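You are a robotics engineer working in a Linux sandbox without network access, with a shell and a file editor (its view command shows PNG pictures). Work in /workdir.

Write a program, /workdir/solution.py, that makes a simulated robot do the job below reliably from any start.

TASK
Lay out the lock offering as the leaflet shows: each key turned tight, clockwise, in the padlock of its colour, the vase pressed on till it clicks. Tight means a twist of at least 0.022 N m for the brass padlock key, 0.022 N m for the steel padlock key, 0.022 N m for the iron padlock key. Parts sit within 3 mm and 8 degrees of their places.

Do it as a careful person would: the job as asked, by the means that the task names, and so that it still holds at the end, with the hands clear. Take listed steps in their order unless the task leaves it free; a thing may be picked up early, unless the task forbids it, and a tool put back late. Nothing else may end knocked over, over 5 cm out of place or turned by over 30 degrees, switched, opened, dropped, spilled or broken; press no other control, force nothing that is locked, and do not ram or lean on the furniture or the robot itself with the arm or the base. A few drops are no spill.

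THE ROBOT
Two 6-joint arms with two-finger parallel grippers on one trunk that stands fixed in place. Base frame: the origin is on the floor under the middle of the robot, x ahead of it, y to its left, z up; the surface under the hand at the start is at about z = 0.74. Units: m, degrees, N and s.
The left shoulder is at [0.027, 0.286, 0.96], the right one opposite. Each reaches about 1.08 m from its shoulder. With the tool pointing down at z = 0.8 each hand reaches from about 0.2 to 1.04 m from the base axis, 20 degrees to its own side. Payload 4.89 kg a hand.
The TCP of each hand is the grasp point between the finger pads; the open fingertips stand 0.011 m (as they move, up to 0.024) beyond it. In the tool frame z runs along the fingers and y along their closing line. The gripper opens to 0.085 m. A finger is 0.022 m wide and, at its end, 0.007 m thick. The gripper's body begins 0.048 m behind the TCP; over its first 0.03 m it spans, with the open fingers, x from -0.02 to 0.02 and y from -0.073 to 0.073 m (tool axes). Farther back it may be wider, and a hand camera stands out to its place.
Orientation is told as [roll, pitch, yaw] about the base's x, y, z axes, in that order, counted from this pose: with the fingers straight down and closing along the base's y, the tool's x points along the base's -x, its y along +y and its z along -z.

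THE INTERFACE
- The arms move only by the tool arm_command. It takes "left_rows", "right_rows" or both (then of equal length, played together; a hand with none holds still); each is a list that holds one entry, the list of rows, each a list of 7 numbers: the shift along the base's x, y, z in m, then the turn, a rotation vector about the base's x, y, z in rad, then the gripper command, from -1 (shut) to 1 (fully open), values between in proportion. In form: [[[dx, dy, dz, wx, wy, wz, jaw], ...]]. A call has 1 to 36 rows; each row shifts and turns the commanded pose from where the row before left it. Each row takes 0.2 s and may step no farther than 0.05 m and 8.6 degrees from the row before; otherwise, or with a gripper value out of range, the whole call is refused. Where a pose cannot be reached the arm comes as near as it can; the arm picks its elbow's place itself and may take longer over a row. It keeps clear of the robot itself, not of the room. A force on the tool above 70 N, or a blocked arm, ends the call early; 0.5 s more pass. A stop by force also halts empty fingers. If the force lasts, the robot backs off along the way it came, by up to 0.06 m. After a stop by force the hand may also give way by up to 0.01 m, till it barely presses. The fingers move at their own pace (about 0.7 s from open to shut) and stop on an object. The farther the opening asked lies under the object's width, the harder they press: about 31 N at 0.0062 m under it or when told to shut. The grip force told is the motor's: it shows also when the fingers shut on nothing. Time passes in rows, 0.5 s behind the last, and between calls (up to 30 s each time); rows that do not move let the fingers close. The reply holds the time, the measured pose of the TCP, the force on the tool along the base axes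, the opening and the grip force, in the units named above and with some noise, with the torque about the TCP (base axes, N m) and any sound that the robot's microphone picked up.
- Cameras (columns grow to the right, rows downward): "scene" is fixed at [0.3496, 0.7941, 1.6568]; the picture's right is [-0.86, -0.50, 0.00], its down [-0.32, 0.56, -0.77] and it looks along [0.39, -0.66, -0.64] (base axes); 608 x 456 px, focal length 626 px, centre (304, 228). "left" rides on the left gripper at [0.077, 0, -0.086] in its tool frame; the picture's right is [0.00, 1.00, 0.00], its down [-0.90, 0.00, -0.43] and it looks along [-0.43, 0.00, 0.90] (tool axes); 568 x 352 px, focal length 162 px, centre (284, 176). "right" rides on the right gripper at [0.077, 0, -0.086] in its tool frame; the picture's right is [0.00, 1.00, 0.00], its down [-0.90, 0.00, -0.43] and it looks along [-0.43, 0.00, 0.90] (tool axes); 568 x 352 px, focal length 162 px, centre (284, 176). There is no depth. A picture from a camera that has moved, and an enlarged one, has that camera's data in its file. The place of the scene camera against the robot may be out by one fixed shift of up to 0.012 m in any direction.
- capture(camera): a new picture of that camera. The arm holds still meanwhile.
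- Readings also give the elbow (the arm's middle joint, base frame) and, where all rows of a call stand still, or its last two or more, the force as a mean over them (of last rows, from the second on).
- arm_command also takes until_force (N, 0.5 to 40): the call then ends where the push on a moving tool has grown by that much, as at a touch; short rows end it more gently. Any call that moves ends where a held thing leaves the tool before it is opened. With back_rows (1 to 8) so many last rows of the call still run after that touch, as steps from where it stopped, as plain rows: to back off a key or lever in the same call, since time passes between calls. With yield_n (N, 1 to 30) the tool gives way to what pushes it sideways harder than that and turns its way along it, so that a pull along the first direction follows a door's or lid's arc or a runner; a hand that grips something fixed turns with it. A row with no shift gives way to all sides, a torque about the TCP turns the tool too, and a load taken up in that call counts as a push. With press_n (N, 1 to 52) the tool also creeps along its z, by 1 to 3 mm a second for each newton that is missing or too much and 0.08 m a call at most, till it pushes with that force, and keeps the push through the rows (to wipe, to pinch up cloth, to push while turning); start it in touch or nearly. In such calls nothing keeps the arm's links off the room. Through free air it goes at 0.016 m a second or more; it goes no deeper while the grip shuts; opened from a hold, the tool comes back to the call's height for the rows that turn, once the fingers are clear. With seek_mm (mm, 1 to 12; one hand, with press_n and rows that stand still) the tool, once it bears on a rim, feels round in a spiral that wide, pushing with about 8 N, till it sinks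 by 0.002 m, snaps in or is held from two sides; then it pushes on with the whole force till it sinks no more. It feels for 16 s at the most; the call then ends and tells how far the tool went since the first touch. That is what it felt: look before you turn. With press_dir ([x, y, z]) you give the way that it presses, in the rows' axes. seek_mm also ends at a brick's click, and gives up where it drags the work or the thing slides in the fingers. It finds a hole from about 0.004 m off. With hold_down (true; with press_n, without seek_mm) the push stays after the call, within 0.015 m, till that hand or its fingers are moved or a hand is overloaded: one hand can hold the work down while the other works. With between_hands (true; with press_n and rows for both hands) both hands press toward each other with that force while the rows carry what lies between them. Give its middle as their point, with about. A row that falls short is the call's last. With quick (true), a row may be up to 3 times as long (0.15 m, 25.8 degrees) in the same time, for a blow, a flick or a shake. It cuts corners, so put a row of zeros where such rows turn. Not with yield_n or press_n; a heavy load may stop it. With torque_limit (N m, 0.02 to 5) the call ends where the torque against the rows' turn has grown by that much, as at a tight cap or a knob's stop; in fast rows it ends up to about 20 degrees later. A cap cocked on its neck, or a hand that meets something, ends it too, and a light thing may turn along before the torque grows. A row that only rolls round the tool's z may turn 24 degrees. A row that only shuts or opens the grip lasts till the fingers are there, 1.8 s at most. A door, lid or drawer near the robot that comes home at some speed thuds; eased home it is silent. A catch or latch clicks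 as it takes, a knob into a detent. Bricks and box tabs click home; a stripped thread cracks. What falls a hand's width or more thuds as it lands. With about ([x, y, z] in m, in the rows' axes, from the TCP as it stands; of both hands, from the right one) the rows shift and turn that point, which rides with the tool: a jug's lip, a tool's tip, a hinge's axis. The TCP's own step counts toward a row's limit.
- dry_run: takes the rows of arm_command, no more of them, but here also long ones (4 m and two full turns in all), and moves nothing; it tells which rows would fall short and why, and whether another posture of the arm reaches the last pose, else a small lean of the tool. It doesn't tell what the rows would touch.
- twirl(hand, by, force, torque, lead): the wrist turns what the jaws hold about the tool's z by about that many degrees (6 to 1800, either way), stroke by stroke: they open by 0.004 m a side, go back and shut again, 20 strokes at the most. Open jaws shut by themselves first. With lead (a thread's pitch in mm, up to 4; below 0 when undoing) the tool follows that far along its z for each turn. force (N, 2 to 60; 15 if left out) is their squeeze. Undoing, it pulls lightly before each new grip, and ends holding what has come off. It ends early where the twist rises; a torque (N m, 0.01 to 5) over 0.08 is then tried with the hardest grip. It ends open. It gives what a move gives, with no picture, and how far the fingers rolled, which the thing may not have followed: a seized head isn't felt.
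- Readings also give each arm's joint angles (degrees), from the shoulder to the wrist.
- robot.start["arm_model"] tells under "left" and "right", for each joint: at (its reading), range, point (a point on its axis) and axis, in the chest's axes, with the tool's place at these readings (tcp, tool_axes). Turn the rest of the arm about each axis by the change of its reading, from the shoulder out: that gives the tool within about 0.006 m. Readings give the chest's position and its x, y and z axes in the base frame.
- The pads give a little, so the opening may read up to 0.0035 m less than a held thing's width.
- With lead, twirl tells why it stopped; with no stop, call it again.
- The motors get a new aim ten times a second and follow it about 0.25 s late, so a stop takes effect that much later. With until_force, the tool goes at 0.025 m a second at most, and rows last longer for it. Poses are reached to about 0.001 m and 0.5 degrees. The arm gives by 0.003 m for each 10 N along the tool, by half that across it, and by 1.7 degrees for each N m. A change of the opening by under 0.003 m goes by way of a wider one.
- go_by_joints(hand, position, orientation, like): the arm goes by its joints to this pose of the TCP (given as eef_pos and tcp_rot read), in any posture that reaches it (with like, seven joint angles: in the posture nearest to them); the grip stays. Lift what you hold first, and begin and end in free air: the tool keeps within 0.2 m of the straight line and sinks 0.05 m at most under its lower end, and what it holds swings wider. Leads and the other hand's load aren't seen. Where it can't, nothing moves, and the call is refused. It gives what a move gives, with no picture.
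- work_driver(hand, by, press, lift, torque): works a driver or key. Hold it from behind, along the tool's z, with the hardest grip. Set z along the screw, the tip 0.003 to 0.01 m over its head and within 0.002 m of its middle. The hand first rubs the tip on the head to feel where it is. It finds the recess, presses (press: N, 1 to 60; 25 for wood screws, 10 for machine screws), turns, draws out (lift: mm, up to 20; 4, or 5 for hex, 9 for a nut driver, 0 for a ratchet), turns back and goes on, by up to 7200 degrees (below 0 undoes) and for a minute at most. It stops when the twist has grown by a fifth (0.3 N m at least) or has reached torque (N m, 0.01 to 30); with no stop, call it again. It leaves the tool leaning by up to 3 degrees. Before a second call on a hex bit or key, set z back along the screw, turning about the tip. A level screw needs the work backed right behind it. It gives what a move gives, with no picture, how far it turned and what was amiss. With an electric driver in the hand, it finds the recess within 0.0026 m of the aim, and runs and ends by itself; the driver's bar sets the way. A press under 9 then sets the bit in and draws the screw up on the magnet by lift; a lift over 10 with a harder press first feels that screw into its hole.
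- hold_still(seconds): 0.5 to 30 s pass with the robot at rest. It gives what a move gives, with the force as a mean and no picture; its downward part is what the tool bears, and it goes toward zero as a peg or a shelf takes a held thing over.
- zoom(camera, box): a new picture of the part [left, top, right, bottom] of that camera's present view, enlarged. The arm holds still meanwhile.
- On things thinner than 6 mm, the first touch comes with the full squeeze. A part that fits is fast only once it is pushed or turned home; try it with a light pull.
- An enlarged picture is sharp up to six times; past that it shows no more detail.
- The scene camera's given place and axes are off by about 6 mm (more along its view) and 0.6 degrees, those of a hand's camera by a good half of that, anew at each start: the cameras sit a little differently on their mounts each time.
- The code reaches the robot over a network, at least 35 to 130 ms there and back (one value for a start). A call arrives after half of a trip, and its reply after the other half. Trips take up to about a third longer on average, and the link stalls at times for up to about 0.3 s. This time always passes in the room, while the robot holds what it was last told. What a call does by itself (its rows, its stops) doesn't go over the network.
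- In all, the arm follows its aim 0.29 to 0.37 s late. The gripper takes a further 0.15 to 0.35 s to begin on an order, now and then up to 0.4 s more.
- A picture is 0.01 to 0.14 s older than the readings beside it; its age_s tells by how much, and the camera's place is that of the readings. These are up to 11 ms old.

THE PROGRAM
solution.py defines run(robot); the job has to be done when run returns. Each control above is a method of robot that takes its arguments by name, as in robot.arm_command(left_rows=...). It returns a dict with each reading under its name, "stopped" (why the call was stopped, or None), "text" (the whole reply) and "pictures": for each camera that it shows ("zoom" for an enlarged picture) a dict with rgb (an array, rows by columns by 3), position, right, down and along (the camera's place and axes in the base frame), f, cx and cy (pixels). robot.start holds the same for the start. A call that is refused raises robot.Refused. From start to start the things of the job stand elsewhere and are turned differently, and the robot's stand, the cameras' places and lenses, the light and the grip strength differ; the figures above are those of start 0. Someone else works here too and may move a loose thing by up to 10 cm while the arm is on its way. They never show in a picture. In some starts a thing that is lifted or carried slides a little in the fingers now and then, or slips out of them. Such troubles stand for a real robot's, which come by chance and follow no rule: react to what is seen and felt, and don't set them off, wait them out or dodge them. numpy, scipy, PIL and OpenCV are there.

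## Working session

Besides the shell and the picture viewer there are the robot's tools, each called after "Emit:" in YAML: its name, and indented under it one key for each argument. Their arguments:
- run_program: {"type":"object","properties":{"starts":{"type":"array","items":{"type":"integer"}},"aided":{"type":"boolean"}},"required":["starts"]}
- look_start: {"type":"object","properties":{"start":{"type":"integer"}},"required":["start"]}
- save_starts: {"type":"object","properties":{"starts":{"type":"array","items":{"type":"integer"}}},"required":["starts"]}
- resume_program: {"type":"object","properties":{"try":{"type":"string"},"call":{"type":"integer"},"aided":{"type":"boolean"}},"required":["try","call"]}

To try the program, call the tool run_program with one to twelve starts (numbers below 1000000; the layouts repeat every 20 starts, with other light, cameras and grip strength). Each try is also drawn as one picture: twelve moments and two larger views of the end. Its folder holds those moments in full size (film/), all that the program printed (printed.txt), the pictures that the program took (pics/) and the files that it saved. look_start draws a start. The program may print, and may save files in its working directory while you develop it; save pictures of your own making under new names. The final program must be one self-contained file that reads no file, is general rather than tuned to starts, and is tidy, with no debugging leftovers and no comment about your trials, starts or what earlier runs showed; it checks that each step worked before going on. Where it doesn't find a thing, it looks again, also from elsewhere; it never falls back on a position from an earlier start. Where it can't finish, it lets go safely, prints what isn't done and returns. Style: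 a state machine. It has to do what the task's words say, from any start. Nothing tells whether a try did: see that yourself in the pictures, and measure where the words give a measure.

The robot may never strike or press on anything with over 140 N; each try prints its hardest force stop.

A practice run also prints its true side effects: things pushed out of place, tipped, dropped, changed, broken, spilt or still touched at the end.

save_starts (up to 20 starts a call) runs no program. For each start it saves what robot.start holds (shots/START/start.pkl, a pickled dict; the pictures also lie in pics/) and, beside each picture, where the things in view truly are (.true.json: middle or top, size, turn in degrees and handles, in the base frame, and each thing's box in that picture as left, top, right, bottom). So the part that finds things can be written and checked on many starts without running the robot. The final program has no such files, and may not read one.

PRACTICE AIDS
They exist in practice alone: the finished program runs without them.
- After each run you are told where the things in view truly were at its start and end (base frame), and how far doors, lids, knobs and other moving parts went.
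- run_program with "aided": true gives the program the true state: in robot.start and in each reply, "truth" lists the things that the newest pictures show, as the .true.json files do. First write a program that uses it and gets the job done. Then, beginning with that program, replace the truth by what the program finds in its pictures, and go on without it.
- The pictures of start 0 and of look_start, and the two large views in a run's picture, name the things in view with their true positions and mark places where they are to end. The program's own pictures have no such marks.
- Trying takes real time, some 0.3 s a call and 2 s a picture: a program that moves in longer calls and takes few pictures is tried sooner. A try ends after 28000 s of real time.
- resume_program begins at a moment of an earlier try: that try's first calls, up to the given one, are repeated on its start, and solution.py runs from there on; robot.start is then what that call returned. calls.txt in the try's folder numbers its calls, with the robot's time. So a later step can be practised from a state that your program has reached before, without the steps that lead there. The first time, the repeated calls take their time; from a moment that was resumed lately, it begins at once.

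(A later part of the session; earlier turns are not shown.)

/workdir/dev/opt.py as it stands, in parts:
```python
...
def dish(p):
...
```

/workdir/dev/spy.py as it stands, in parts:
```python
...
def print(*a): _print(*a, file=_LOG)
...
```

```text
iron padlock: 0.5 mm off, -0.5 mm up, tilted 0.5, turned 0.6
brass padlock: 0.4 mm off, -0.7 mm up, tilted 1.9, turned 1.0
steel key: 0.1 mm off, 0.3 mm up, tilted 1.2, turned -0.8
steel key: turned by 186 degrees, to a twist of 0.061 N m
steel key: 0.1 mm off, 0.0 mm up, tilted 1.7, turned -1.4
steel padlock: 0.7 mm off, -0.4 mm up, tilted 0.4, turned -6.9
steel padlock: 0.7 mm off, -0.4 mm up, tilted 1.1, turned 0.2
brass key: 0.6 mm off, 0.6 mm up, tilted 1.3, turned 0.5
brass key: turned by 187 degrees, to a twist of 0.102 N m
brass key: 0.3 mm off, 0.3 mm up, tilted 3.4, turned -0.2
brass padlock: 0.7 mm off, -0.8 mm up, tilted 1.6, turned -5.4
brass padlock: 0.7 mm off, -0.6 mm up, tilted 2.0, turned 1.5
iron key: 0.1 mm off, 0.5 mm up, tilted 2.3, turned -0.3
iron key: turned by 188 degrees, to a twist of 0.088 N m
iron key: 0.2 mm off, 0.3 mm up, tilted 1.9, turned 0.1
iron padlock: 0.5 mm off, -0.4 mm up, tilted 0.4, turned -6.4
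iron padlock: 0.7 mm off, -0.4 mm up, tilted 0.5, turned 0.4
turmeric cup: 0.9 mm off, -0.4 mm up, tilted 2.2, turned 0.0
kumkum cup: 0.3 mm off, -0.7 mm up, tilted 1.5, turned 0.0
rice cup: 0.6 mm off, -0.2 mm up, tilted 2.0, turned 0.0
vase: 0.2 mm off, -0.2 mm up, tilted 0.4, turned 0.0
rose: 1.8 mm off, -0.4 mm up, tilted 4.5, turned 0.0
The lock offering is laid out.

start 244: the program ran to its end; ended at 1522 s after 857 calls; force stops 0; side effects: none; picture: runs/034_start244/film.png
truly, at the start (base frame, m): copper lock dish middle [0.8, 0.069, 0.769], turned -90.0 degrees; brass padlock middle [0.861, 0.35, 0.755], turned -48.0 degrees; steel padlock middle [0.701, 0.297, 0.758], turned -50.0 degrees; iron padlock middle [0.586, 0.062, 0.749], turned 176.0 degrees; kumkum cup middle [0.955, -0.193, 0.754], turned 112.0 degrees; turmeric cup middle [0.734, -0.234, 0.754], turned -6.0 degrees; rice cup middle [0.563, -0.233, 0.754], turned 150.0 degrees; pink rose middle [0.672, -0.117, 0.775], turned 88.0 degrees; brass padlock key middle [0.891, -0.126, 0.775], turned -90.0 degrees; steel padlock key middle [0.891, -0.171, 0.775], turned -90.0 degrees; iron padlock key middle [0.892, -0.081, 0.775], turned -90.0 degrees; brass bud vase middle [0.787, -0.256, 0.761], turned 131.0 degrees; blue felt board middle [0.8, 0.069, 0.754], turned -90.0 degrees
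truly, at the end (base frame, m): copper lock dish middle [0.8, 0.069, 0.769], turned -90.0 degrees; brass padlock middle [0.856, 0.069, 0.776], turned -1.0 degrees; steel padlock middle [0.771, 0.118, 0.776], turned 120.0 degrees; iron padlock middle [0.771, 0.02, 0.776], turned -120.0 degrees; kumkum cup middle [0.832, 0.124, 0.781], turned -16.0 degrees; turmeric cup middle [0.831, 0.015, 0.781], turned -33.0 degrees; rice cup middle [0.736, 0.069, 0.781], turned 149.0 degrees; pink rose middle [0.799, 0.069, 0.817], turned 77.0 degrees; brass padlock key middle [0.847, 0.069, 0.795], turned -179.0 degrees; steel padlock key middle [0.776, 0.11, 0.795], turned 121.0 degrees; iron padlock key middle [0.776, 0.028, 0.795], turned 60.0 degrees; brass bud vase middle [0.8, 0.069, 0.792], turned 130.0 degrees
steel padlock, bring: it slipped out of the fingers
steel padlock: 0.5 mm off, -0.5 mm up, tilted 0.3, turned 0.3
brass padlock: 0.4 mm off, -0.6 mm up, tilted 1.5, turned 0.7
iron padlock: 0.4 mm off, -0.3 mm up, tilted 0.2, turned -0.0
steel key: 0.1 mm off, 0.5 mm up, tilted 2.6, turned 0.9
steel key: turned by 188 degrees, to a twist of 0.133 N m
steel key: 0.2 mm off, 0.1 mm up, tilted 1.5, turned 1.1
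steel padlock: 0.7 mm off, -0.6 mm up, tilted 0.5, turned -7.1
steel padlock: 0.7 mm off, -0.2 mm up, tilted 0.6, turned 0.2
brass key: 0.4 mm off, 0.4 mm up, tilted 1.4, turned 1.6
brass key: turned by 148 degrees, to a twist of 0.005 N m
brass key: 0.7 mm off, 0.5 mm up, tilted 1.6, turned 35.0
brass key: turned by 39 degrees, to a twist of 0.108 N m
brass key: 0.7 mm off, 0.3 mm up, tilted 1.5, turned -0.3
brass padlock: 0.6 mm off, -0.7 mm up, tilted 1.6, turned -5.4
brass padlock: 1.0 mm off, -0.6 mm up, tilted 2.1, turned 0.4
iron key: 0.7 mm off, 0.9 mm up, tilted 3.9, turned 3.1
iron key: turned by 189 degrees, to a twist of 0.082 N m
iron key: 0.1 mm off, -0.2 mm up, tilted 2.5, turned 0.6
iron padlock: 0.5 mm off, -0.3 mm up, tilted 0.2, turned -6.2
iron padlock: 0.4 mm off, -0.5 mm up, tilted 0.2, turned -0.0
kumkum cup, put: it slipped out of the fingers
kumkum cup: not where it was
rice cup: 1.0 mm off, -0.2 mm up, tilted 1.5, turned 0.0
kumkum cup, pick: it slipped out of the fingers
kumkum cup: not where it was
turmeric cup: 0.7 mm off, -0.3 mm up, tilted 1.1, turned 0.0
kumkum cup: 0.6 mm off, -0.2 mm up, tilted 1.7, turned 0.0
vase: 0.0 mm off, -0.3 mm up, tilted 0.7, turned 0.0
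rose: 1.7 mm off, 0.5 mm up, tilted 5.8, turned 0.0
The lock offering is laid out.

start 245: the program ran to its end; ended at 1124 s after 632 calls; force stops 0; side effects: none; picture: runs/034_start245/film.png
truly, at the start (base frame, m): copper lock dish middle [0.74, -0.078, 0.769], turned -90.0 degrees; brass padlock middle [0.53, 0.05, 0.749], turned 115.0 degrees; steel padlock middle [0.743, 0.151, 0.758], turned -131.0 degrees; iron padlock middle [0.663, 0.156, 0.758], turned -121.0 degrees; kumkum cup middle [0.668, -0.28, 0.763], turned -175.0 degrees; turmeric cup middle [0.56, -0.238, 0.754], turned -164.0 degrees; rice cup middle [0.658, -0.379, 0.754], turned -152.0 degrees; pink rose middle [0.54, -0.101, 0.766], turned 153.0 degrees; brass padlock key middle [0.833, -0.272, 0.775], turned -90.0 degrees; steel padlock key middle [0.834, -0.317, 0.775], turned -90.0 degrees; iron padlock key middle [0.833, -0.227, 0.775], turned -90.0 degrees; brass bud vase middle [0.809, -0.397, 0.761], turned -8.0 degrees; blue felt board middle [0.74, -0.078, 0.754], turned -90.0 degrees
truly, at the end (base frame, m): copper lock dish middle [0.74, -0.078, 0.769], turned -90.0 degrees; brass padlock middle [0.797, -0.078, 0.776], turned 0.0 degrees; steel padlock middle [0.711, -0.028, 0.776], turned 119.0 degrees; iron padlock middle [0.711, -0.126, 0.776], turned -119.0 degrees; kumkum cup middle [0.772, -0.024, 0.781], turned -175.0 degrees; turmeric cup middle [0.772, -0.132, 0.781], turned -165.0 degrees; rice cup middle [0.677, -0.078, 0.781], turned -153.0 degrees; pink rose middle [0.74, -0.077, 0.817], turned 158.0 degrees; brass padlock key middle [0.787, -0.078, 0.795], turned -2.0 degrees; steel padlock key middle [0.716, -0.037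, 0.795], turned 120.0 degrees; iron padlock key middle [0.716, -0.118, 0.795], turned 62.0 degrees; brass bud vase middle [0.74, -0.078, 0.792], turned -7.0 degrees
the search, survey: the board is not in sight
brass padlock: 0.8 mm off, -0.4 mm up, tilted 0.7, turned -0.1
steel padlock: 0.8 mm off, -0.3 mm up, tilted 0.2, turned -0.0
iron padlock: 0.3 mm off, -0.5 mm up, tilted 0.3, turned -0.1
steel key: 0.2 mm off, 1.2 mm up, tilted 2.3, turned -0.5
steel key: turned by 186 degrees, to a twist of 0.077 N m
steel key: 0.1 mm off, 0.4 mm up, tilted 2.0, turned 1.3
steel padlock: 1.1 mm off, -0.6 mm up, tilted 0.2, turned -6.2
steel padlock: 0.6 mm off, -0.1 mm up, tilted 1.4, turned -0.1
brass key: 0.2 mm off, 0.5 mm up, tilted 1.4, turned -1.7
brass key: turned by 187 degrees, to a twist of 0.093 N m
brass key: 0.4 mm off, 0.1 mm up, tilted 2.1, turned -1.4
brass padlock: 0.8 mm off, -0.6 mm up, tilted 0.3, turned -5.8
brass padlock: 0.6 mm off, -0.6 mm up, tilted 1.1, turned 0.4
iron key: 0.3 mm off, 1.3 mm up, tilted 1.1, turned 2.0
iron key: turned by 187 degrees, to a twist of 0.123 N m
iron key: 0.2 mm off, -0.1 mm up, tilted 1.6, turned 2.5
iron padlock: 0.6 mm off, -0.4 mm up, tilted 0.2, turned -6.3
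iron padlock: 0.6 mm off, -0.6 mm up, tilted 0.7, turned 1.8
kumkum cup: 0.7 mm off, -0.5 mm up, tilted 1.5, turned 0.0
turmeric cup: 0.2 mm off, -0.2 mm up, tilted 2.8, turned 0.0
rice cup: 0.8 mm off, 0.1 mm up, tilted 1.3, turned 0.0
vase: 0.3 mm off, -0.1 mm up, tilted 0.7, turned 0.0
rose: 1.0 mm off, 0.6 mm up, tilted 5.0, turned 0.0
The lock offering is laid out.

start 246: the program ran to its end; ended at 1160 s after 634 calls; force stops 0; side effects: none; picture: runs/034_start246/film.png
truly, at the start (base frame, m): copper lock dish middle [0.835, -0.035, 0.769], turned -90.0 degrees; brass padlock middle [0.734, 0.172, 0.758], turned 99.0 degrees; steel padlock middle [0.813, 0.145, 0.758], turned 110.0 degrees; iron padlock middle [0.788, 0.247, 0.754], turned 7.0 degrees; kumkum cup middle [0.762, -0.295, 0.763], turned -157.0 degrees; turmeric cup middle [0.656, -0.23, 0.754], turned -153.0 degrees; rice cup middle [0.744, -0.357, 0.754], turned -141.0 degrees; pink rose middle [1.011, -0.307, 0.766], turned -23.0 degrees; brass padlock key middle [0.927, -0.23, 0.775], turned -90.0 degrees; steel padlock key middle [0.927, -0.275, 0.775], turned -90.0 degrees; iron padlock key middle [0.927, -0.185, 0.775], turned -90.0 degrees; brass bud vase middle [0.891, -0.256, 0.769], turned 101.0 degrees
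truly, at the end (base frame, m): copper lock dish middle [0.834, -0.035, 0.769], turned -91.0 degrees; brass padlock middle [0.892, -0.036, 0.776], turned -1.0 degrees; steel padlock middle [0.807, 0.014, 0.776], turned 120.0 degrees; iron padlock middle [0.805, -0.085, 0.776], turned -119.0 degrees; kumkum cup middle [0.866, 0.019, 0.781], turned 129.0 degrees; turmeric cup middle [0.865, -0.091, 0.781], turned -154.0 degrees; rice cup middle [0.771, -0.035, 0.781], turned -141.0 degrees; pink rose middle [0.835, -0.035, 0.817], turned -21.0 degrees; brass padlock key middle [0.882, -0.036, 0.795], turned 180.0 degrees; steel padlock key middle [0.812, 0.005, 0.795], turned 120.0 degrees; iron padlock key middle [0.81, -0.077, 0.795], turned 61.0 degrees; brass bud vase middle [0.834, -0.035, 0.792], turned 100.0 degrees
brass padlock: 0.7 mm off, -0.8 mm up, tilted 0.4, turned 0.2
steel padlock: 0.5 mm off, -0.2 mm up, tilted 0.7, turned -0.2
iron padlock: 0.7 mm off, -0.3 mm up, tilted 0.2, turned -0.1
steel key: 0.3 mm off, 0.5 mm up, tilted 3.3, turned 0.7
steel key: turned by 188 degrees, to a twist of 0.125 N m
steel key: 0.3 mm off, 0.3 mm up, tilted 1.8, turned 0.7
steel padlock: 0.6 mm off, -0.4 mm up, tilted 0.5, turned -6.7
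steel padlock: 0.6 mm off, -0.4 mm up, tilted 0.8, turned -0.1
brass key: 0.2 mm off, 0.4 mm up, tilted 2.1, turned 0.6
brass key: turned by 78 degrees, to a twist of 0.003 N m
brass key: 0.1 mm off, 1.0 mm up, tilted 2.3, turned -71.6
brass key: turned by 109 degrees, to a twist of 0.061 N m
brass key: 0.2 mm off, 0.0 mm up, tilted 2.1, turned -0.1
brass padlock: 0.4 mm off, -0.9 mm up, tilted 0.3, turned -5.5
brass padlock: 0.6 mm off, -0.6 mm up, tilted 0.8, turned -0.2
iron key: 0.3 mm off, 0.9 mm up, tilted 1.6, turned 0.7
iron key: turned by 189 degrees, to a twist of 0.093 N m
iron key: 0.3 mm off, -0.4 mm up, tilted 1.6, turned 2.1
iron padlock: 0.6 mm off, -0.3 mm up, tilted 0.2, turned -6.5
iron padlock: 0.7 mm off, -0.3 mm up, tilted 0.3, turned 1.3
rice cup: 0.6 mm off, -0.1 mm up, tilted 1.3, turned 0.0
turmeric cup: 0.7 mm off, -0.4 mm up, tilted 1.8, turned 0.0
kumkum cup: 0.6 mm off, -0.5 mm up, tilted 0.7, turned 0.0
vase: 0.2 mm off, -0.2 mm up, tilted 0.5, turned 0.0
rose: 1.9 mm off, 0.0 mm up, tilted 4.1, turned 0.0
The lock offering is laid out.

start 247: the program ran to its end; ended at 1152 s after 606 calls; force stops 0; side effects: none; picture: runs/034_start247/film.png
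truly, at the start (base frame, m): copper lock dish middle [0.78, 0.126, 0.769], turned -92.0 degrees; brass padlock middle [0.878, 0.313, 0.758], turned -7.0 degrees; steel padlock middle [0.778, 0.309, 0.758], turned 116.0 degrees; iron padlock middle [0.648, 0.319, 0.756], turned -30.0 degrees; kumkum cup middle [0.744, -0.247, 0.754], turned -75.0 degrees; turmeric cup middle [0.81, -0.06, 0.763], turned 15.0 degrees; rice cup middle [0.597, 0.141, 0.754], turned -45.0 degrees; pink rose middle [0.699, -0.136, 0.775], turned 164.0 degrees; brass padlock key middle [0.866, -0.072, 0.775], turned -92.0 degrees; steel padlock key middle [0.865, -0.117, 0.775], turned -92.0 degrees; iron padlock key middle [0.867, -0.027, 0.775], turned -92.0 degrees; brass bud vase middle [0.817, -0.212, 0.761], turned 47.0 degrees
truly, at the end (base frame, m): copper lock dish middle [0.779, 0.126, 0.769], turned -92.0 degrees; brass padlock middle [0.836, 0.124, 0.776], turned -3.0 degrees; steel padlock middle [0.752, 0.177, 0.776], turned 119.0 degrees; iron padlock middle [0.749, 0.078, 0.776], turned -121.0 degrees; kumkum cup middle [0.813, 0.179, 0.781], turned -62.0 degrees; turmeric cup middle [0.809, 0.071, 0.781], turned 28.0 degrees; rice cup middle [0.716, 0.128, 0.781], turned -49.0 degrees; pink rose middle [0.78, 0.125, 0.817], turned 157.0 degrees; brass padlock key middle [0.826, 0.125, 0.795], turned 180.0 degrees; steel padlock key middle [0.757, 0.168, 0.795], turned 118.0 degrees; iron padlock key middle [0.754, 0.086, 0.795], turned 59.0 degrees; brass bud vase middle [0.779, 0.126, 0.792], turned 45.0 degrees
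iron padlock: 0.3 mm off, -0.7 mm up, tilted 0.1, turned -0.1
steel padlock: 0.6 mm off, -0.6 mm up, tilted 0.6, turned -0.0
brass padlock: 0.7 mm off, -0.5 mm up, tilted 1.6, turned 0.7
steel key: 0.3 mm off, 0.7 mm up, tilted 1.8, turned -0.6
steel key: turned by 188 degrees, to a twist of 0.068 N m
steel key: 0.3 mm off, 0.2 mm up, tilted 1.8, turned -0.8
steel padlock: 0.8 mm off, -0.4 mm up, tilted 0.1, turned -6.6
steel padlock: 0.8 mm off, -0.4 mm up, tilted 0.3, turned 0.8
brass key: 0.5 mm off, 0.2 mm up, tilted 1.3, turned 1.6
brass key: turned by 148 degrees, to a twist of -0.005 N m
brass key: 0.5 mm off, 0.6 mm up, tilted 1.4, turned 39.3
brass key: turned by 38 degrees, to a twist of 0.067 N m
brass key: 0.3 mm off, 0.0 mm up, tilted 1.4, turned 2.3
brass padlock: 0.8 mm off, -0.8 mm up, tilted 1.1, turned -5.7
brass padlock: 0.1 mm off, -0.7 mm up, tilted 2.4, turned 0.5
iron key: 0.3 mm off, 1.1 mm up, tilted 1.5, turned 0.2
iron key: turned by 188 degrees, to a twist of 0.102 N m
iron key: 0.1 mm off, 0.2 mm up, tilted 1.3, turned 0.5
iron padlock: 0.5 mm off, -0.7 mm up, tilted 0.3, turned -6.2
iron padlock: 0.4 mm off, -0.8 mm up, tilted 0.5, turned 0.8
turmeric cup: 0.8 mm off, -0.5 mm up, tilted 1.6, turned 0.0
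kumkum cup: 0.2 mm off, -0.6 mm up, tilted 0.6, turned 0.0
rice cup, pick: the fingers closed to 0.3 mm
rice cup: not where it was
rice cup: 0.4 mm off, -0.6 mm up, tilted 0.5, turned 0.0
vase: 0.1 mm off, -0.3 mm up, tilted 0.7, turned 0.0
rose: 2.2 mm off, -1.0 mm up, tilted 8.1, turned 0.0
The lock offering is laid out.

start 248: the program ran to its end; ended at 1153 s after 606 calls; force stops 0; side effects: none; picture: runs/034_start248/film.png
truly, at the start (base frame, m): copper lock dish middle [0.785, 0.015, 0.769], turned -90.0 degrees; brass padlock middle [0.783, 0.247, 0.758], turned 107.0 degrees; steel padlock middle [0.61, 0.096, 0.749], turned 56.0 degrees; iron padlock middle [0.554, -0.004, 0.749], turned -176.0 degrees; kumkum cup middle [0.779, -0.197, 0.763], turned 19.0 degrees; turmeric cup middle [0.661, -0.302, 0.754], turned 59.0 degrees; rice cup middle [0.621, -0.137, 0.754], turned -90.0 degrees; pink rose middle [0.628, 0.01, 0.766], turned 119.0 degrees; brass padlock key middle [0.877, -0.18, 0.775], turned -90.0 degrees; steel padlock key middle [0.877, -0.225, 0.775], turned -90.0 degrees; iron padlock key middle [0.877, -0.135, 0.775], turned -90.0 degrees; brass bud vase middle [0.557, -0.25, 0.761], turned 85.0 degrees; blue felt board middle [0.785, 0.015, 0.754], turned -90.0 degrees
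truly, at the end (base frame, m): copper lock dish middle [0.784, 0.016, 0.769], turned -90.0 degrees; brass padlock middle [0.841, 0.016, 0.776], turned 1.0 degrees; steel padlock middle [0.756, 0.065, 0.776], turned 120.0 degrees; iron padlock middle [0.755, -0.033, 0.776], turned -120.0 degrees; kumkum cup middle [0.816, 0.07, 0.781], turned 34.0 degrees; turmeric cup middle [0.815, -0.038, 0.781], turned 71.0 degrees; rice cup middle [0.721, 0.016, 0.781], turned -87.0 degrees; pink rose middle [0.785, 0.015, 0.817], turned 126.0 degrees; brass padlock key middle [0.831, 0.016, 0.795], turned -179.0 degrees; steel padlock key middle [0.761, 0.056, 0.795], turned 120.0 degrees; iron padlock key middle [0.76, -0.025, 0.795], turned 61.0 degrees; brass bud vase middle [0.784, 0.016, 0.792], turned 85.0 degrees
steel padlock: 0.4 mm off, 0.1 mm up, tilted 0.7, turned -0.2
brass padlock: 0.6 mm off, -0.8 mm up, tilted 0.7, turned 0.5
iron padlock: 0.2 mm off, -0.5 mm up, tilted 0.2, turned -0.4
steel key: 0.2 mm off, 1.1 mm up, tilted 2.5, turned 0.0
steel key: turned by 188 degrees, to a twist of 0.092 N m
steel key: 0.2 mm off, 0.6 mm up, tilted 2.3, turned -0.0
steel padlock: 0.7 mm off, -0.5 mm up, tilted 0.5, turned -6.8
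steel padlock: 0.8 mm off, -0.4 mm up, tilted 0.7, turned 0.0
brass key: 0.4 mm off, 0.4 mm up, tilted 1.1, turned 0.2
brass key: turned by 188 degrees, to a twist of 0.085 N m
brass key: 0.3 mm off, 0.1 mm up, tilted 0.7, turned -0.1
brass padlock: 0.6 mm off, -0.9 mm up, tilted 0.5, turned -5.8
brass padlock: 0.9 mm off, -0.6 mm up, tilted 1.7, turned 0.1
iron key: 0.1 mm off, 1.0 mm up, tilted 1.5, turned 0.2
iron key: turned by 187 degrees, to a twist of 0.105 N m
iron key: 0.3 mm off, 1.0 mm up, tilted 2.0, turned -1.0
iron padlock: 0.5 mm off, -0.6 mm up, tilted 0.2, turned -5.9
iron padlock: 0.4 mm off, -0.4 mm up, tilted 0.2, turned 0.6
kumkum cup: 0.5 mm off, -0.6 mm up, tilted 1.2, turned 0.0
turmeric cup: 0.7 mm off, -0.3 mm up, tilted 1.3, turned 0.0
rice cup: 0.7 mm off, -0.7 mm up, tilted 1.6, turned 0.0
vase: 0.1 mm off, -0.3 mm up, tilted 0.4, turned 0.0
rose: 1.3 mm off, 0.8 mm up, tilted 2.6, turned 0.0
iron padlock: 0.5 mm off, -0.4 mm up, tilted 0.5, turned 0.8
The lock offering is laid out.

start 249: the program ran to its end; ended at 1167 s after 598 calls; force stops 0; side effects: none; picture: runs/034_start249/film.png
truly, at the start (base frame, m): copper lock dish middle [0.635, 0.015, 0.769], turned -90.0 degrees; brass padlock middle [0.753, 0.241, 0.758], turned 105.0 degrees; steel padlock middle [0.662, 0.264, 0.758], turned 166.0 degrees; iron padlock middle [0.56, 0.215, 0.758], turned 116.0 degrees; kumkum cup middle [0.528, -0.273, 0.754], turned 3.0 degrees; turmeric cup middle [0.668, -0.16, 0.763], turned -14.0 degrees; rice cup middle [0.491, 0.095, 0.754], turned 179.0 degrees; pink rose middle [0.453, -0.191, 0.766], turned 13.0 degrees; brass padlock key middle [0.727, -0.18, 0.775], turned -90.0 degrees; steel padlock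 key middle [0.727, -0.225, 0.775], turned -90.0 degrees; iron padlock key middle [0.727, -0.135, 0.775], turned -90.0 degrees; brass bud vase middle [0.465, -0.085, 0.761], turned -108.0 degrees; blue felt board middle [0.635, 0.015, 0.754], turned -90.0 degrees; lock offering leaflet middle [0.902, 0.103, 0.873], turned -87.0 degrees
truly, at the end (base frame, m): copper lock dish middle [0.635, 0.015, 0.769], turned -90.0 degrees; brass padlock middle [0.692, 0.015, 0.776], turned -1.0 degrees; steel padlock middle [0.607, 0.065, 0.776], turned 121.0 degrees; iron padlock middle [0.606, -0.034, 0.776], turned -119.0 degrees; kumkum cup middle [0.666, 0.07, 0.781], turned 2.0 degrees; turmeric cup middle [0.665, -0.04, 0.781], turned -14.0 degrees; rice cup middle [0.572, 0.015, 0.781], turned 175.0 degrees; pink rose middle [0.636, 0.015, 0.817], turned 9.0 degrees; brass padlock key middle [0.682, 0.015, 0.795], turned -179.0 degrees; steel padlock key middle [0.612, 0.057, 0.795], turned 121.0 degrees; iron padlock key middle [0.61, -0.025, 0.795], turned 62.0 degrees; brass bud vase middle [0.635, 0.015, 0.792], turned -107.0 degrees
iron padlock: 0.3 mm off, -0.6 mm up, tilted 0.1, turned -0.2
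steel padlock: 0.3 mm off, -0.6 mm up, tilted 0.2, turned -0.6
brass padlock: 0.5 mm off, -0.7 mm up, tilted 1.8, turned 0.9
steel key: 0.1 mm off, 0.6 mm up, tilted 1.7, turned 0.2
steel key: turned by 187 degrees, to a twist of 0.123 N m
steel key: 0.1 mm off, 0.2 mm up, tilted 1.5, turned 0.8
steel padlock: 0.6 mm off, -0.5 mm up, tilted 0.2, turned -7.1
steel padlock: 0.2 mm off, -0.5 mm up, tilted 1.5, turned 0.2
brass key: 0.7 mm off, 0.6 mm up, tilted 0.9, turned 0.1
brass key: turned by 186 degrees, to a twist of 0.100 N m
brass key: 0.2 mm off, 0.2 mm up, tilted 3.3, turned 0.1
brass padlock: 0.7 mm off, -0.7 mm up, tilted 1.4, turned -5.2
brass padlock: 0.6 mm off, -1.2 mm up, tilted 2.4, turned -0.0
iron key: 1.3 mm off, 2.0 mm up, tilted 3.2, turned 7.2
iron key: turned by 194 degrees, to a twist of 0.099 N m
iron key: 0.1 mm off, -0.2 mm up, tilted 3.0, turned 0.3
iron padlock: 0.5 mm off, -0.6 mm up, tilted 0.2, turned -6.4
iron padlock: 0.5 mm off, -0.5 mm up, tilted 1.6, turned 2.0
turmeric cup: 0.7 mm off, -0.4 mm up, tilted 1.5, turned 0.0
kumkum cup: 0.0 mm off, -0.7 mm up, tilted 1.3, turned 0.0
rice cup: 0.1 mm off, -0.1 mm up, tilted 2.4, turned 0.0
vase: 0.2 mm off, -0.2 mm up, tilted 0.7, turned 0.0
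rose: 1.5 mm off, -0.6 mm up, tilted 7.5, turned 0.0
The lock offering is laid out.

start 250: the program ran to its end; ended at 1171 s after 595 calls; force stops 0; side effects: none; picture: runs/034_start250/film.png
truly, at the start (base frame, m): copper lock dish middle [0.685, 0.065, 0.769], turned -90.0 degrees; brass padlock middle [0.533, 0.314, 0.751], turned -178.0 degrees; steel padlock middle [0.67, 0.319, 0.758], turned 81.0 degrees; iron padlock middle [0.487, 0.108, 0.749], turned -139.0 degrees; kumkum cup middle [0.717, -0.279, 0.754], turned -108.0 degrees; turmeric cup middle [0.617, -0.234, 0.754], turned -1.0 degrees; rice cup middle [0.929, -0.232, 0.754], turned -72.0 degrees; pink rose middle [0.828, -0.196, 0.766], turned -159.0 degrees; brass padlock key middle [0.777, -0.13, 0.775], turned -90.0 degrees; steel padlock key middle [0.777, -0.175, 0.775], turned -90.0 degrees; iron padlock key middle [0.777, -0.085, 0.775], turned -90.0 degrees; brass bud vase middle [0.543, -0.139, 0.761], turned 0.0 degrees; blue felt board middle [0.685, 0.065, 0.754], turned -90.0 degrees
truly, at the end (base frame, m): copper lock dish middle [0.685, 0.066, 0.769], turned -91.0 degrees; brass padlock middle [0.742, 0.065, 0.776], turned -1.0 degrees; steel padlock middle [0.658, 0.117, 0.776], turned 120.0 degrees; iron padlock middle [0.657, 0.018, 0.776], turned -120.0 degrees; kumkum cup middle [0.718, 0.12, 0.781], turned -111.0 degrees; turmeric cup middle [0.716, 0.011, 0.781], turned 33.0 degrees; rice cup middle [0.622, 0.067, 0.781], turned -74.0 degrees; pink rose middle [0.685, 0.066, 0.817], turned -154.0 degrees; brass padlock key middle [0.732, 0.065, 0.795], turned -179.0 degrees; steel padlock key middle [0.663, 0.108, 0.795],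 turned 120.0 degrees; iron padlock key middle [0.662, 0.026, 0.795], turned 61.0 degrees; brass bud vase middle [0.685, 0.066, 0.792], turned -1.0 degrees
iron padlock: 0.5 mm off, -0.7 mm up, tilted 0.0, turned -0.2
brass padlock: 0.3 mm off, -0.6 mm up, tilted 1.3, turned 0.4
steel padlock, pick: the fingers closed to 0.0 mm
steel padlock: not where it was
steel padlock: 0.1 mm off, -0.5 mm up, tilted 0.2, turned -0.3
steel key: 0.4 mm off, 0.8 mm up, tilted 1.2, turned 0.5
steel key: turned by 188 degrees, to a twist of 0.107 N m
steel key: 0.3 mm off, 0.3 mm up, tilted 1.1, turned -0.4
steel padlock: 0.6 mm off, -0.4 mm up, tilted 0.2, turned -6.7
steel padlock: 0.5 mm off, -0.2 mm up, tilted 0.9, turned 0.6
brass key: 0.6 mm off, 0.3 mm up, tilted 1.0, turned 1.9
brass key: turned by 186 degrees, to a twist of 0.071 N m
brass key: 0.4 mm off, 0.6 mm up, tilted 3.4, turned 1.9
brass padlock: 0.5 mm off, -0.5 mm up, tilted 1.2, turned -5.5
brass padlock: 0.8 mm off, -0.9 mm up, tilted 2.0, turned 0.6
iron key: 0.8 mm off, 2.1 mm up, tilted 3.4, turned 4.3
iron key: turned by 190 degrees, to a twist of 0.087 N m
iron key: 0.3 mm off, 0.6 mm up, tilted 1.5, turned 0.4
iron padlock: 0.6 mm off, -0.4 mm up, tilted 0.1, turned -6.0
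iron padlock: 0.8 mm off, -0.6 mm up, tilted 0.1, turned 0.9
turmeric cup: 0.5 mm off, -0.4 mm up, tilted 2.7, turned 0.0
kumkum cup: 0.4 mm off, 0.0 mm up, tilted 1.9, turned 0.0
rice cup: 0.7 mm off, -0.1 mm up, tilted 1.0, turned 0.0
vase: 0.1 mm off, -0.5 mm up, tilted 0.7, turned 0.0
rose: 1.2 mm off, 1.8 mm up, tilted 4.3, turned 0.0
The lock offering is laid out.

start 251: the program ran to its end; ended at 1064 s after 585 calls; force stops 0; side effects: none; picture: runs/034_start251/film.png
truly, at the start (base frame, m): copper lock dish middle [0.691, 0.118, 0.769], turned -90.0 degrees; brass padlock middle [0.775, 0.36, 0.758], turned -66.0 degrees; steel padlock middle [0.616, 0.388, 0.759], turned -59.0 degrees; iron padlock middle [0.455, 0.07, 0.749], turned 118.0 degrees; kumkum cup middle [0.675, -0.258, 0.754], turned -175.0 degrees; turmeric cup middle [0.614, -0.085, 0.763], turned 22.0 degrees; rice cup middle [0.756, -0.213, 0.754], turned -120.0 degrees; pink rose middle [0.716, -0.057, 0.775], turned 100.0 degrees; brass padlock key middle [0.783, -0.077, 0.775], turned -90.0 degrees; steel padlock key middle [0.784, -0.122, 0.775], turned -90.0 degrees; iron padlock key middle [0.783, -0.032, 0.775], turned -90.0 degrees; brass bud vase middle [0.545, -0.096, 0.761], turned -167.0 degrees; blue felt board middle [0.691, 0.117, 0.754], turned -90.0 degrees; lock offering leaflet middle [0.957, 0.096, 0.873], turned -92.0 degrees
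truly, at the end (base frame, m): copper lock dish middle [0.691, 0.117, 0.769], turned -90.0 degrees; brass padlock middle [0.748, 0.117, 0.776], turned 1.0 degrees; steel padlock middle [0.662, 0.167, 0.776], turned 121.0 degrees; iron padlock middle [0.662, 0.068, 0.776], turned -120.0 degrees; kumkum cup middle [0.723, 0.172, 0.781], turned -175.0 degrees; turmeric cup middle [0.722, 0.063, 0.781], turned 22.0 degrees; rice cup middle [0.629, 0.117, 0.781], turned -119.0 degrees; pink rose middle [0.691, 0.117, 0.817], turned 84.0 degrees; brass padlock key middle [0.738, 0.117, 0.795], turned -177.0 degrees; steel padlock key middle [0.667, 0.159, 0.795], turned 121.0 degrees; iron padlock key middle [0.667, 0.077, 0.795], turned 61.0 degrees; brass bud vase middle [0.691, 0.117, 0.792], turned -167.0 degrees
iron padlock: 0.8 mm off, -0.3 mm up, tilted 0.6, turned 1.5
brass padlock: 0.7 mm off, -0.7 mm up, tilted 1.3, turned 0.4
steel padlock: 0.7 mm off, -0.5 mm up, tilted 0.3, turned -0.5
steel key: 0.3 mm off, 0.7 mm up, tilted 1.1, turned 0.9
steel key: turned by 187 degrees, to a twist of 0.070 N m
steel key: 0.1 mm off, 0.0 mm up, tilted 1.0, turned 0.4
steel padlock: 0.4 mm off, -0.6 mm up, tilted 0.3, turned -6.2
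steel padlock: 0.8 mm off, -0.5 mm up, tilted 1.0, turned 0.8
brass key: 0.5 mm off, 0.1 mm up, tilted 0.6, turned 1.6
brass key: turned by 187 degrees, to a twist of 0.090 N m
brass key: 0.5 mm off, 0.2 mm up, tilted 1.1, turned 1.5
brass padlock: 1.0 mm off, -0.8 mm up, tilted 1.2, turned -5.5
brass padlock: 0.3 mm off, -0.8 mm up, tilted 1.9, turned 1.6
iron key: 0.0 mm off, 0.6 mm up, tilted 1.2, turned -0.3
iron key: turned by 185 degrees, to a twist of 0.061 N m
iron key: 0.1 mm off, 0.2 mm up, tilted 1.8, turned 0.1
iron padlock: 0.2 mm off, -0.4 mm up, tilted 0.4, turned -3.8
iron padlock: 0.4 mm off, -0.7 mm up, tilted 0.8, turned 0.1
rice cup: 0.3 mm off, -0.1 mm up, tilted 1.3, turned 0.0
kumkum cup: 0.7 mm off, -0.7 mm up, tilted 1.4, turned 0.0
turmeric cup: 0.9 mm off, -0.1 mm up, tilted 2.4, turned 0.0
vase: 0.1 mm off, -0.4 mm up, tilted 0.7, turned 0.0
rose: 0.1 mm off, -0.0 mm up, tilted 5.1, turned 0.0
The lock offering is laid out.
```

```bash
cd /workdir && md5sum solution.py && ls runs/034_start240 && cat dev/tr.sh
```

```text
966a98ecc1fa999961c6c857e80386cf  solution.py
calls.txt
film
film.png
pics
printed.txt
solution.py
# trouble digest of runs: dev/tr.sh 019
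for d in /workdir/runs/$1_start*; do echo "--- ${d##*/} $(tail -2 $d/log.txt | tr '\n' ' ')"; grep -E "^[a-z].*, [a-z]+: |^the search|not where|TRUTH|left the tool|== survey #[1-9]|heard=thud|Traceback|Error" $d/log.txt | grep -v "mm off" | cut -c1-${3:-150} | uniq -c | head -${2:-14}; done
```

View /workdir/runs/034_start244/film.png

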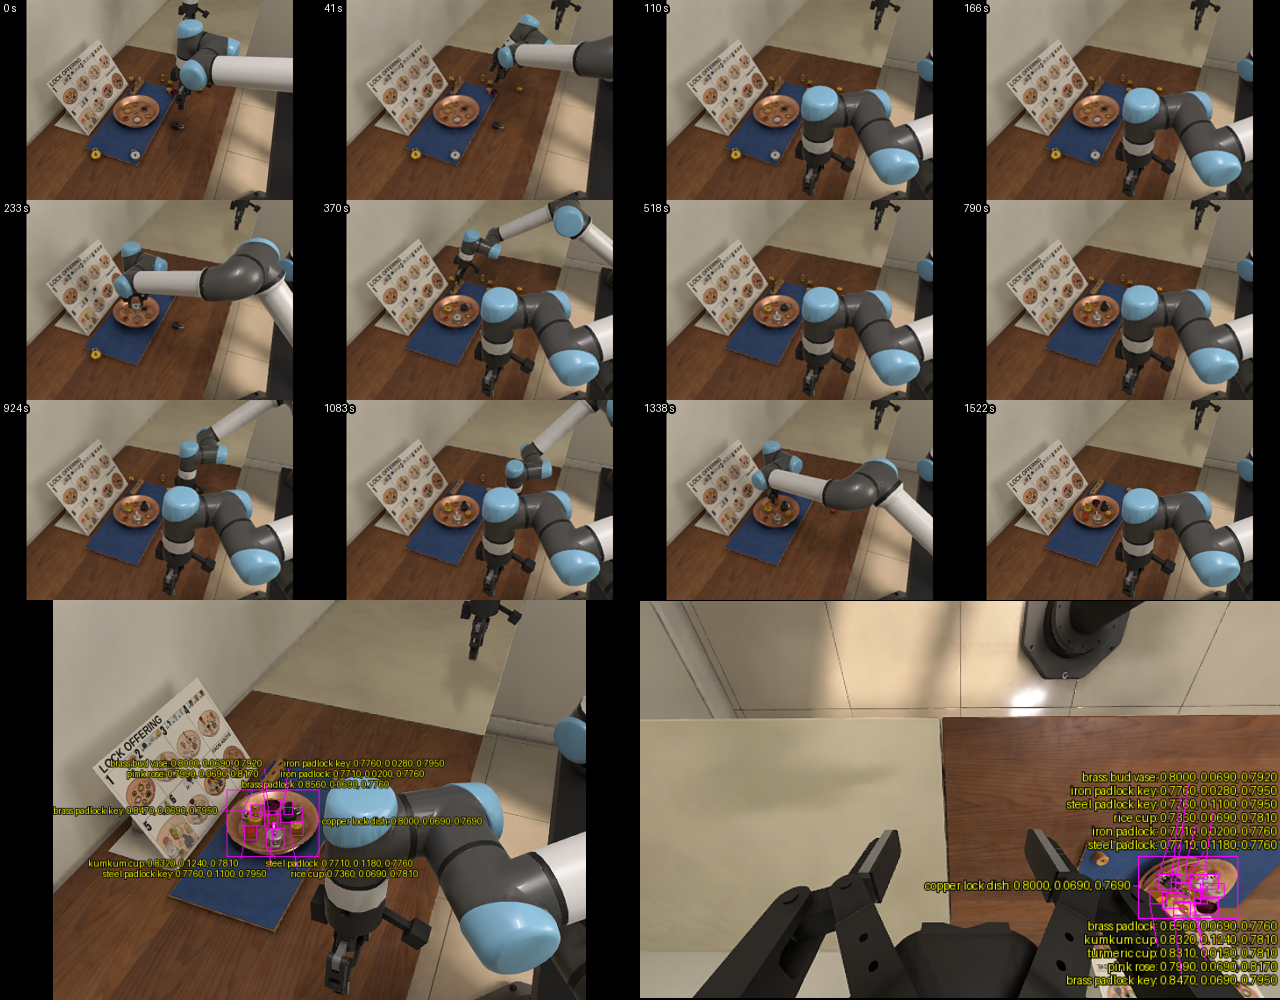

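```bash
cd /workdir && cat > dev/end034.py <<'EOF'
import numpy as np
# start: dish(x,y,yaw) | padlocks brass, steel, iron (x,y,yaw) | kumkum, turmeric, rice | rose | keys brass, steel, iron (x,y,yaw) | vase
D = {
240:[(835,-35,-90),(891,-35,0),(806,14,121),(806,-84,-119),(866,20),(866,-90),(773,-35),(835,-35),(882,-35,-180),(811,5,121),(811,-76,60),(835,-35)],
241:[(711,-14,90),(655,-14,-179),(740,-63,-59),(739,35,61),(679,-69),(680,41),(774,-13),(710,-14),(664,-14,-179),(735,-55,121),(734,27,61),(711,-14)],
242:[(640,26,-91),(697,25,-1),(613,76,119),(610,-22,-121),(673,80),(670,-29),(578,27),(640,26),(687,25,0),(618,67,120),(615,-14,59),(640,26)],
243:[(685,115,-90),(742,115,1),(657,164,121),(657,66,-120),(716,170),(716,61),(622,116),(686,116),(732,115,-178),(662,155,119),(662,74,60),(685,115)],
244:[(800,69,-90),(856,69,-1),(771,118,120),(771,20,-120),(832,124),(831,15),(736,69),(799,69),(847,69,-179),(776,110,121),(776,28,60),(800,69)],
245:[(740,-78,-90),(797,-78,0),(711,-28,119),(711,-126,-119),(772,-24),(772,-132),(677,-78),(740,-77),(787,-78,-2),(716,-37,120),(716,-118,62),(740,-78)],
246:[(834,-35,-91),(892,-36,-1),(807,14,120),(805,-85,-119),(866,19),(865,-91),(771,-35),(835,-35),(882,-36,180),(812,5,120),(810,-77,61),(834,-35)],
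247:[(779,126,-92),(836,124,-3),(752,177,119),(749,78,-121),(813,179),(809,71),(716,128),(780,125),(826,125,180),(757,168,118),(754,86,59),(779,126)],
248:[(784,16,-90),(841,16,1),(756,65,120),(755,-33,-120),(816,70),(815,-38),(721,16),(785,15),(831,16,-179),(761,56,120),(760,-25,61),(784,16)],
249:[(635,15,-90),(692,15,-1),(607,65,121),(606,-34,-119),(666,70),(665,-40),(572,15),(636,15),(682,15,-179),(612,57,121),(610,-25,62),(635,15)],
250:[(685,66,-91),(742,65,-1),(658,117,120),(657,18,-120),(718,120),(716,11),(622,67),(685,66),(732,65,-179),(663,108,120),(662,26,61),(685,66)],
251:[(691,117,-90),(748,117,1),(662,167,121),(662,68,-120),(723,172),(722,63),(629,117),(691,117),(738,117,-177),(667,159,121),(667,77,61),(691,117)],
}
seats=[(57,0),(57,120),(57,240),(63,60),(63,300),(63,180),(0,0),(47,0),(47,120),(47,240),(0,0)]
for s,v in D.items():
    dx,dy,a=v[0]; a+=90; off=[];ang=[]
    for i,((r,t),p) in enumerate(zip(seats,v[1:])):
        q=np.array([dx+r*np.cos(np.radians(a+t)),dy+r*np.sin(np.radians(a+t))])
        off.append(np.hypot(*(q-p[:2])))
        if len(p)==3:
            m=360 if i<3 else 180
            ang.append(abs((p[2]-a-t+m/2)%m-m/2))
    print(s,'worst offset %.1f mm'%max(off),'worst turn %.0f deg'%max(ang))
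EOF
python3 dev/end034.py; echo; grep -n "snap\|heard\|click" solution.py; echo; head -5 runs/034_start244/calls.txt; grep -c "" runs/034_start244/calls.txt; grep -il "snap\|click" runs/034_start*/calls.txt | wc -l; grep -i "thud" runs/034_start*/calls.txt | head
```

```text
240 worst offset 1.0 mm worst turn 1 deg
241 worst offset 1.0 mm worst turn 1 deg
242 worst offset 1.1 mm worst turn 1 deg
243 worst offset 1.4 mm worst turn 2 deg
244 worst offset 1.0 mm worst turn 1 deg
245 worst offset 1.5 mm worst turn 2 deg
246 worst offset 1.7 mm worst turn 2 deg
247 worst offset 1.4 mm worst turn 2 deg
248 worst offset 1.4 mm worst turn 1 deg
249 worst offset 1.7 mm worst turn 2 deg
250 worst offset 1.6 mm worst turn 2 deg
251 worst offset 1.4 mm worst turn 3 deg

549:        if reply.get('heard'):
550:            self.sounds.append(str(reply['heard']))
2167:            clicked = any('snap' in sound or 'click' in sound for sound in self.arm.sounds)
2168:            if clicked if pressing else above < (0.38 * place.entry or 8):

1 2.7 s arm_command
2 4.3 s arm_command
3 4.4 s capture
4 7.2 s arm_command
5 10.1 s arm_command
857
0
```

```bash
cd /workdir && ls runs/034_start247/pics | tail -12; ls runs/034_start247/film; cat dev/mont.py; wc -l src/*.py
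```

```text
644_zoom.json
644_zoom.png
650_zoom.json
650_zoom.png
652_zoom.json
652_zoom.png
654_zoom.json
654_zoom.png
656_zoom.json
656_zoom.png
658_zoom.json
658_zoom.png
00_0s.png
01_40s.png
02_84s.png
03_126s.png
04_190s.png
05_269s.png
06_375s.png
07_523s.png
08_719s.png
09_843s.png
10_987s.png
11_1152s.png
import cv2, numpy as np, sys, glob
out=sys.argv[1]; nc=int(sys.argv[2]); sc=float(sys.argv[3]); f=[]
for a in sys.argv[4:]: f+=sorted(glob.glob(a))
ims=[cv2.imread(x) for x in f]
H=max(i.shape[0] for i in ims); W=max(i.shape[1] for i in ims)
o=np.zeros(((len(ims)+nc-1)//nc*H,nc*W,3),np.uint8)
for k,i in enumerate(ims):
    i=i.copy(); cv2.putText(i,f[k].split('/')[-1][:-4],(3,14),0,0.45,(0,255,0),1)
    o[k//nc*H:k//nc*H+i.shape[0],k%nc*W:k%nc*W+i.shape[1]]=i
if sc!=1: o=cv2.resize(o,None,fx=sc,fy=sc,interpolation=cv2.INTER_AREA if sc<1 else cv2.INTER_CUBIC)
cv2.imwrite(out,o)
   304 src/a_geom.py
   121 src/b_shapes.py
   172 src/c_arm.py
   305 src/d_view.py
   311 src/e_world.py
   357 src/f_plan.py
   710 src/g_job.py
  2280 total
```

```bash
cd /workdir && f=""; for s in 240 241 242 243 244 245 246 247 248 249 250 251; do p=$(ls runs/034_start$s/pics/*zoom.png | sort -V | tail -1); cp $p /tmp/end_$s.png; done; python3 dev/mont.py /tmp/ends.png 4 0.7 '/tmp/end_2*.png'; python3 -c "
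import cv2;print(cv2.imread('/tmp/ends.png').shape)"
```

```text
(739, 1590, 3)
```

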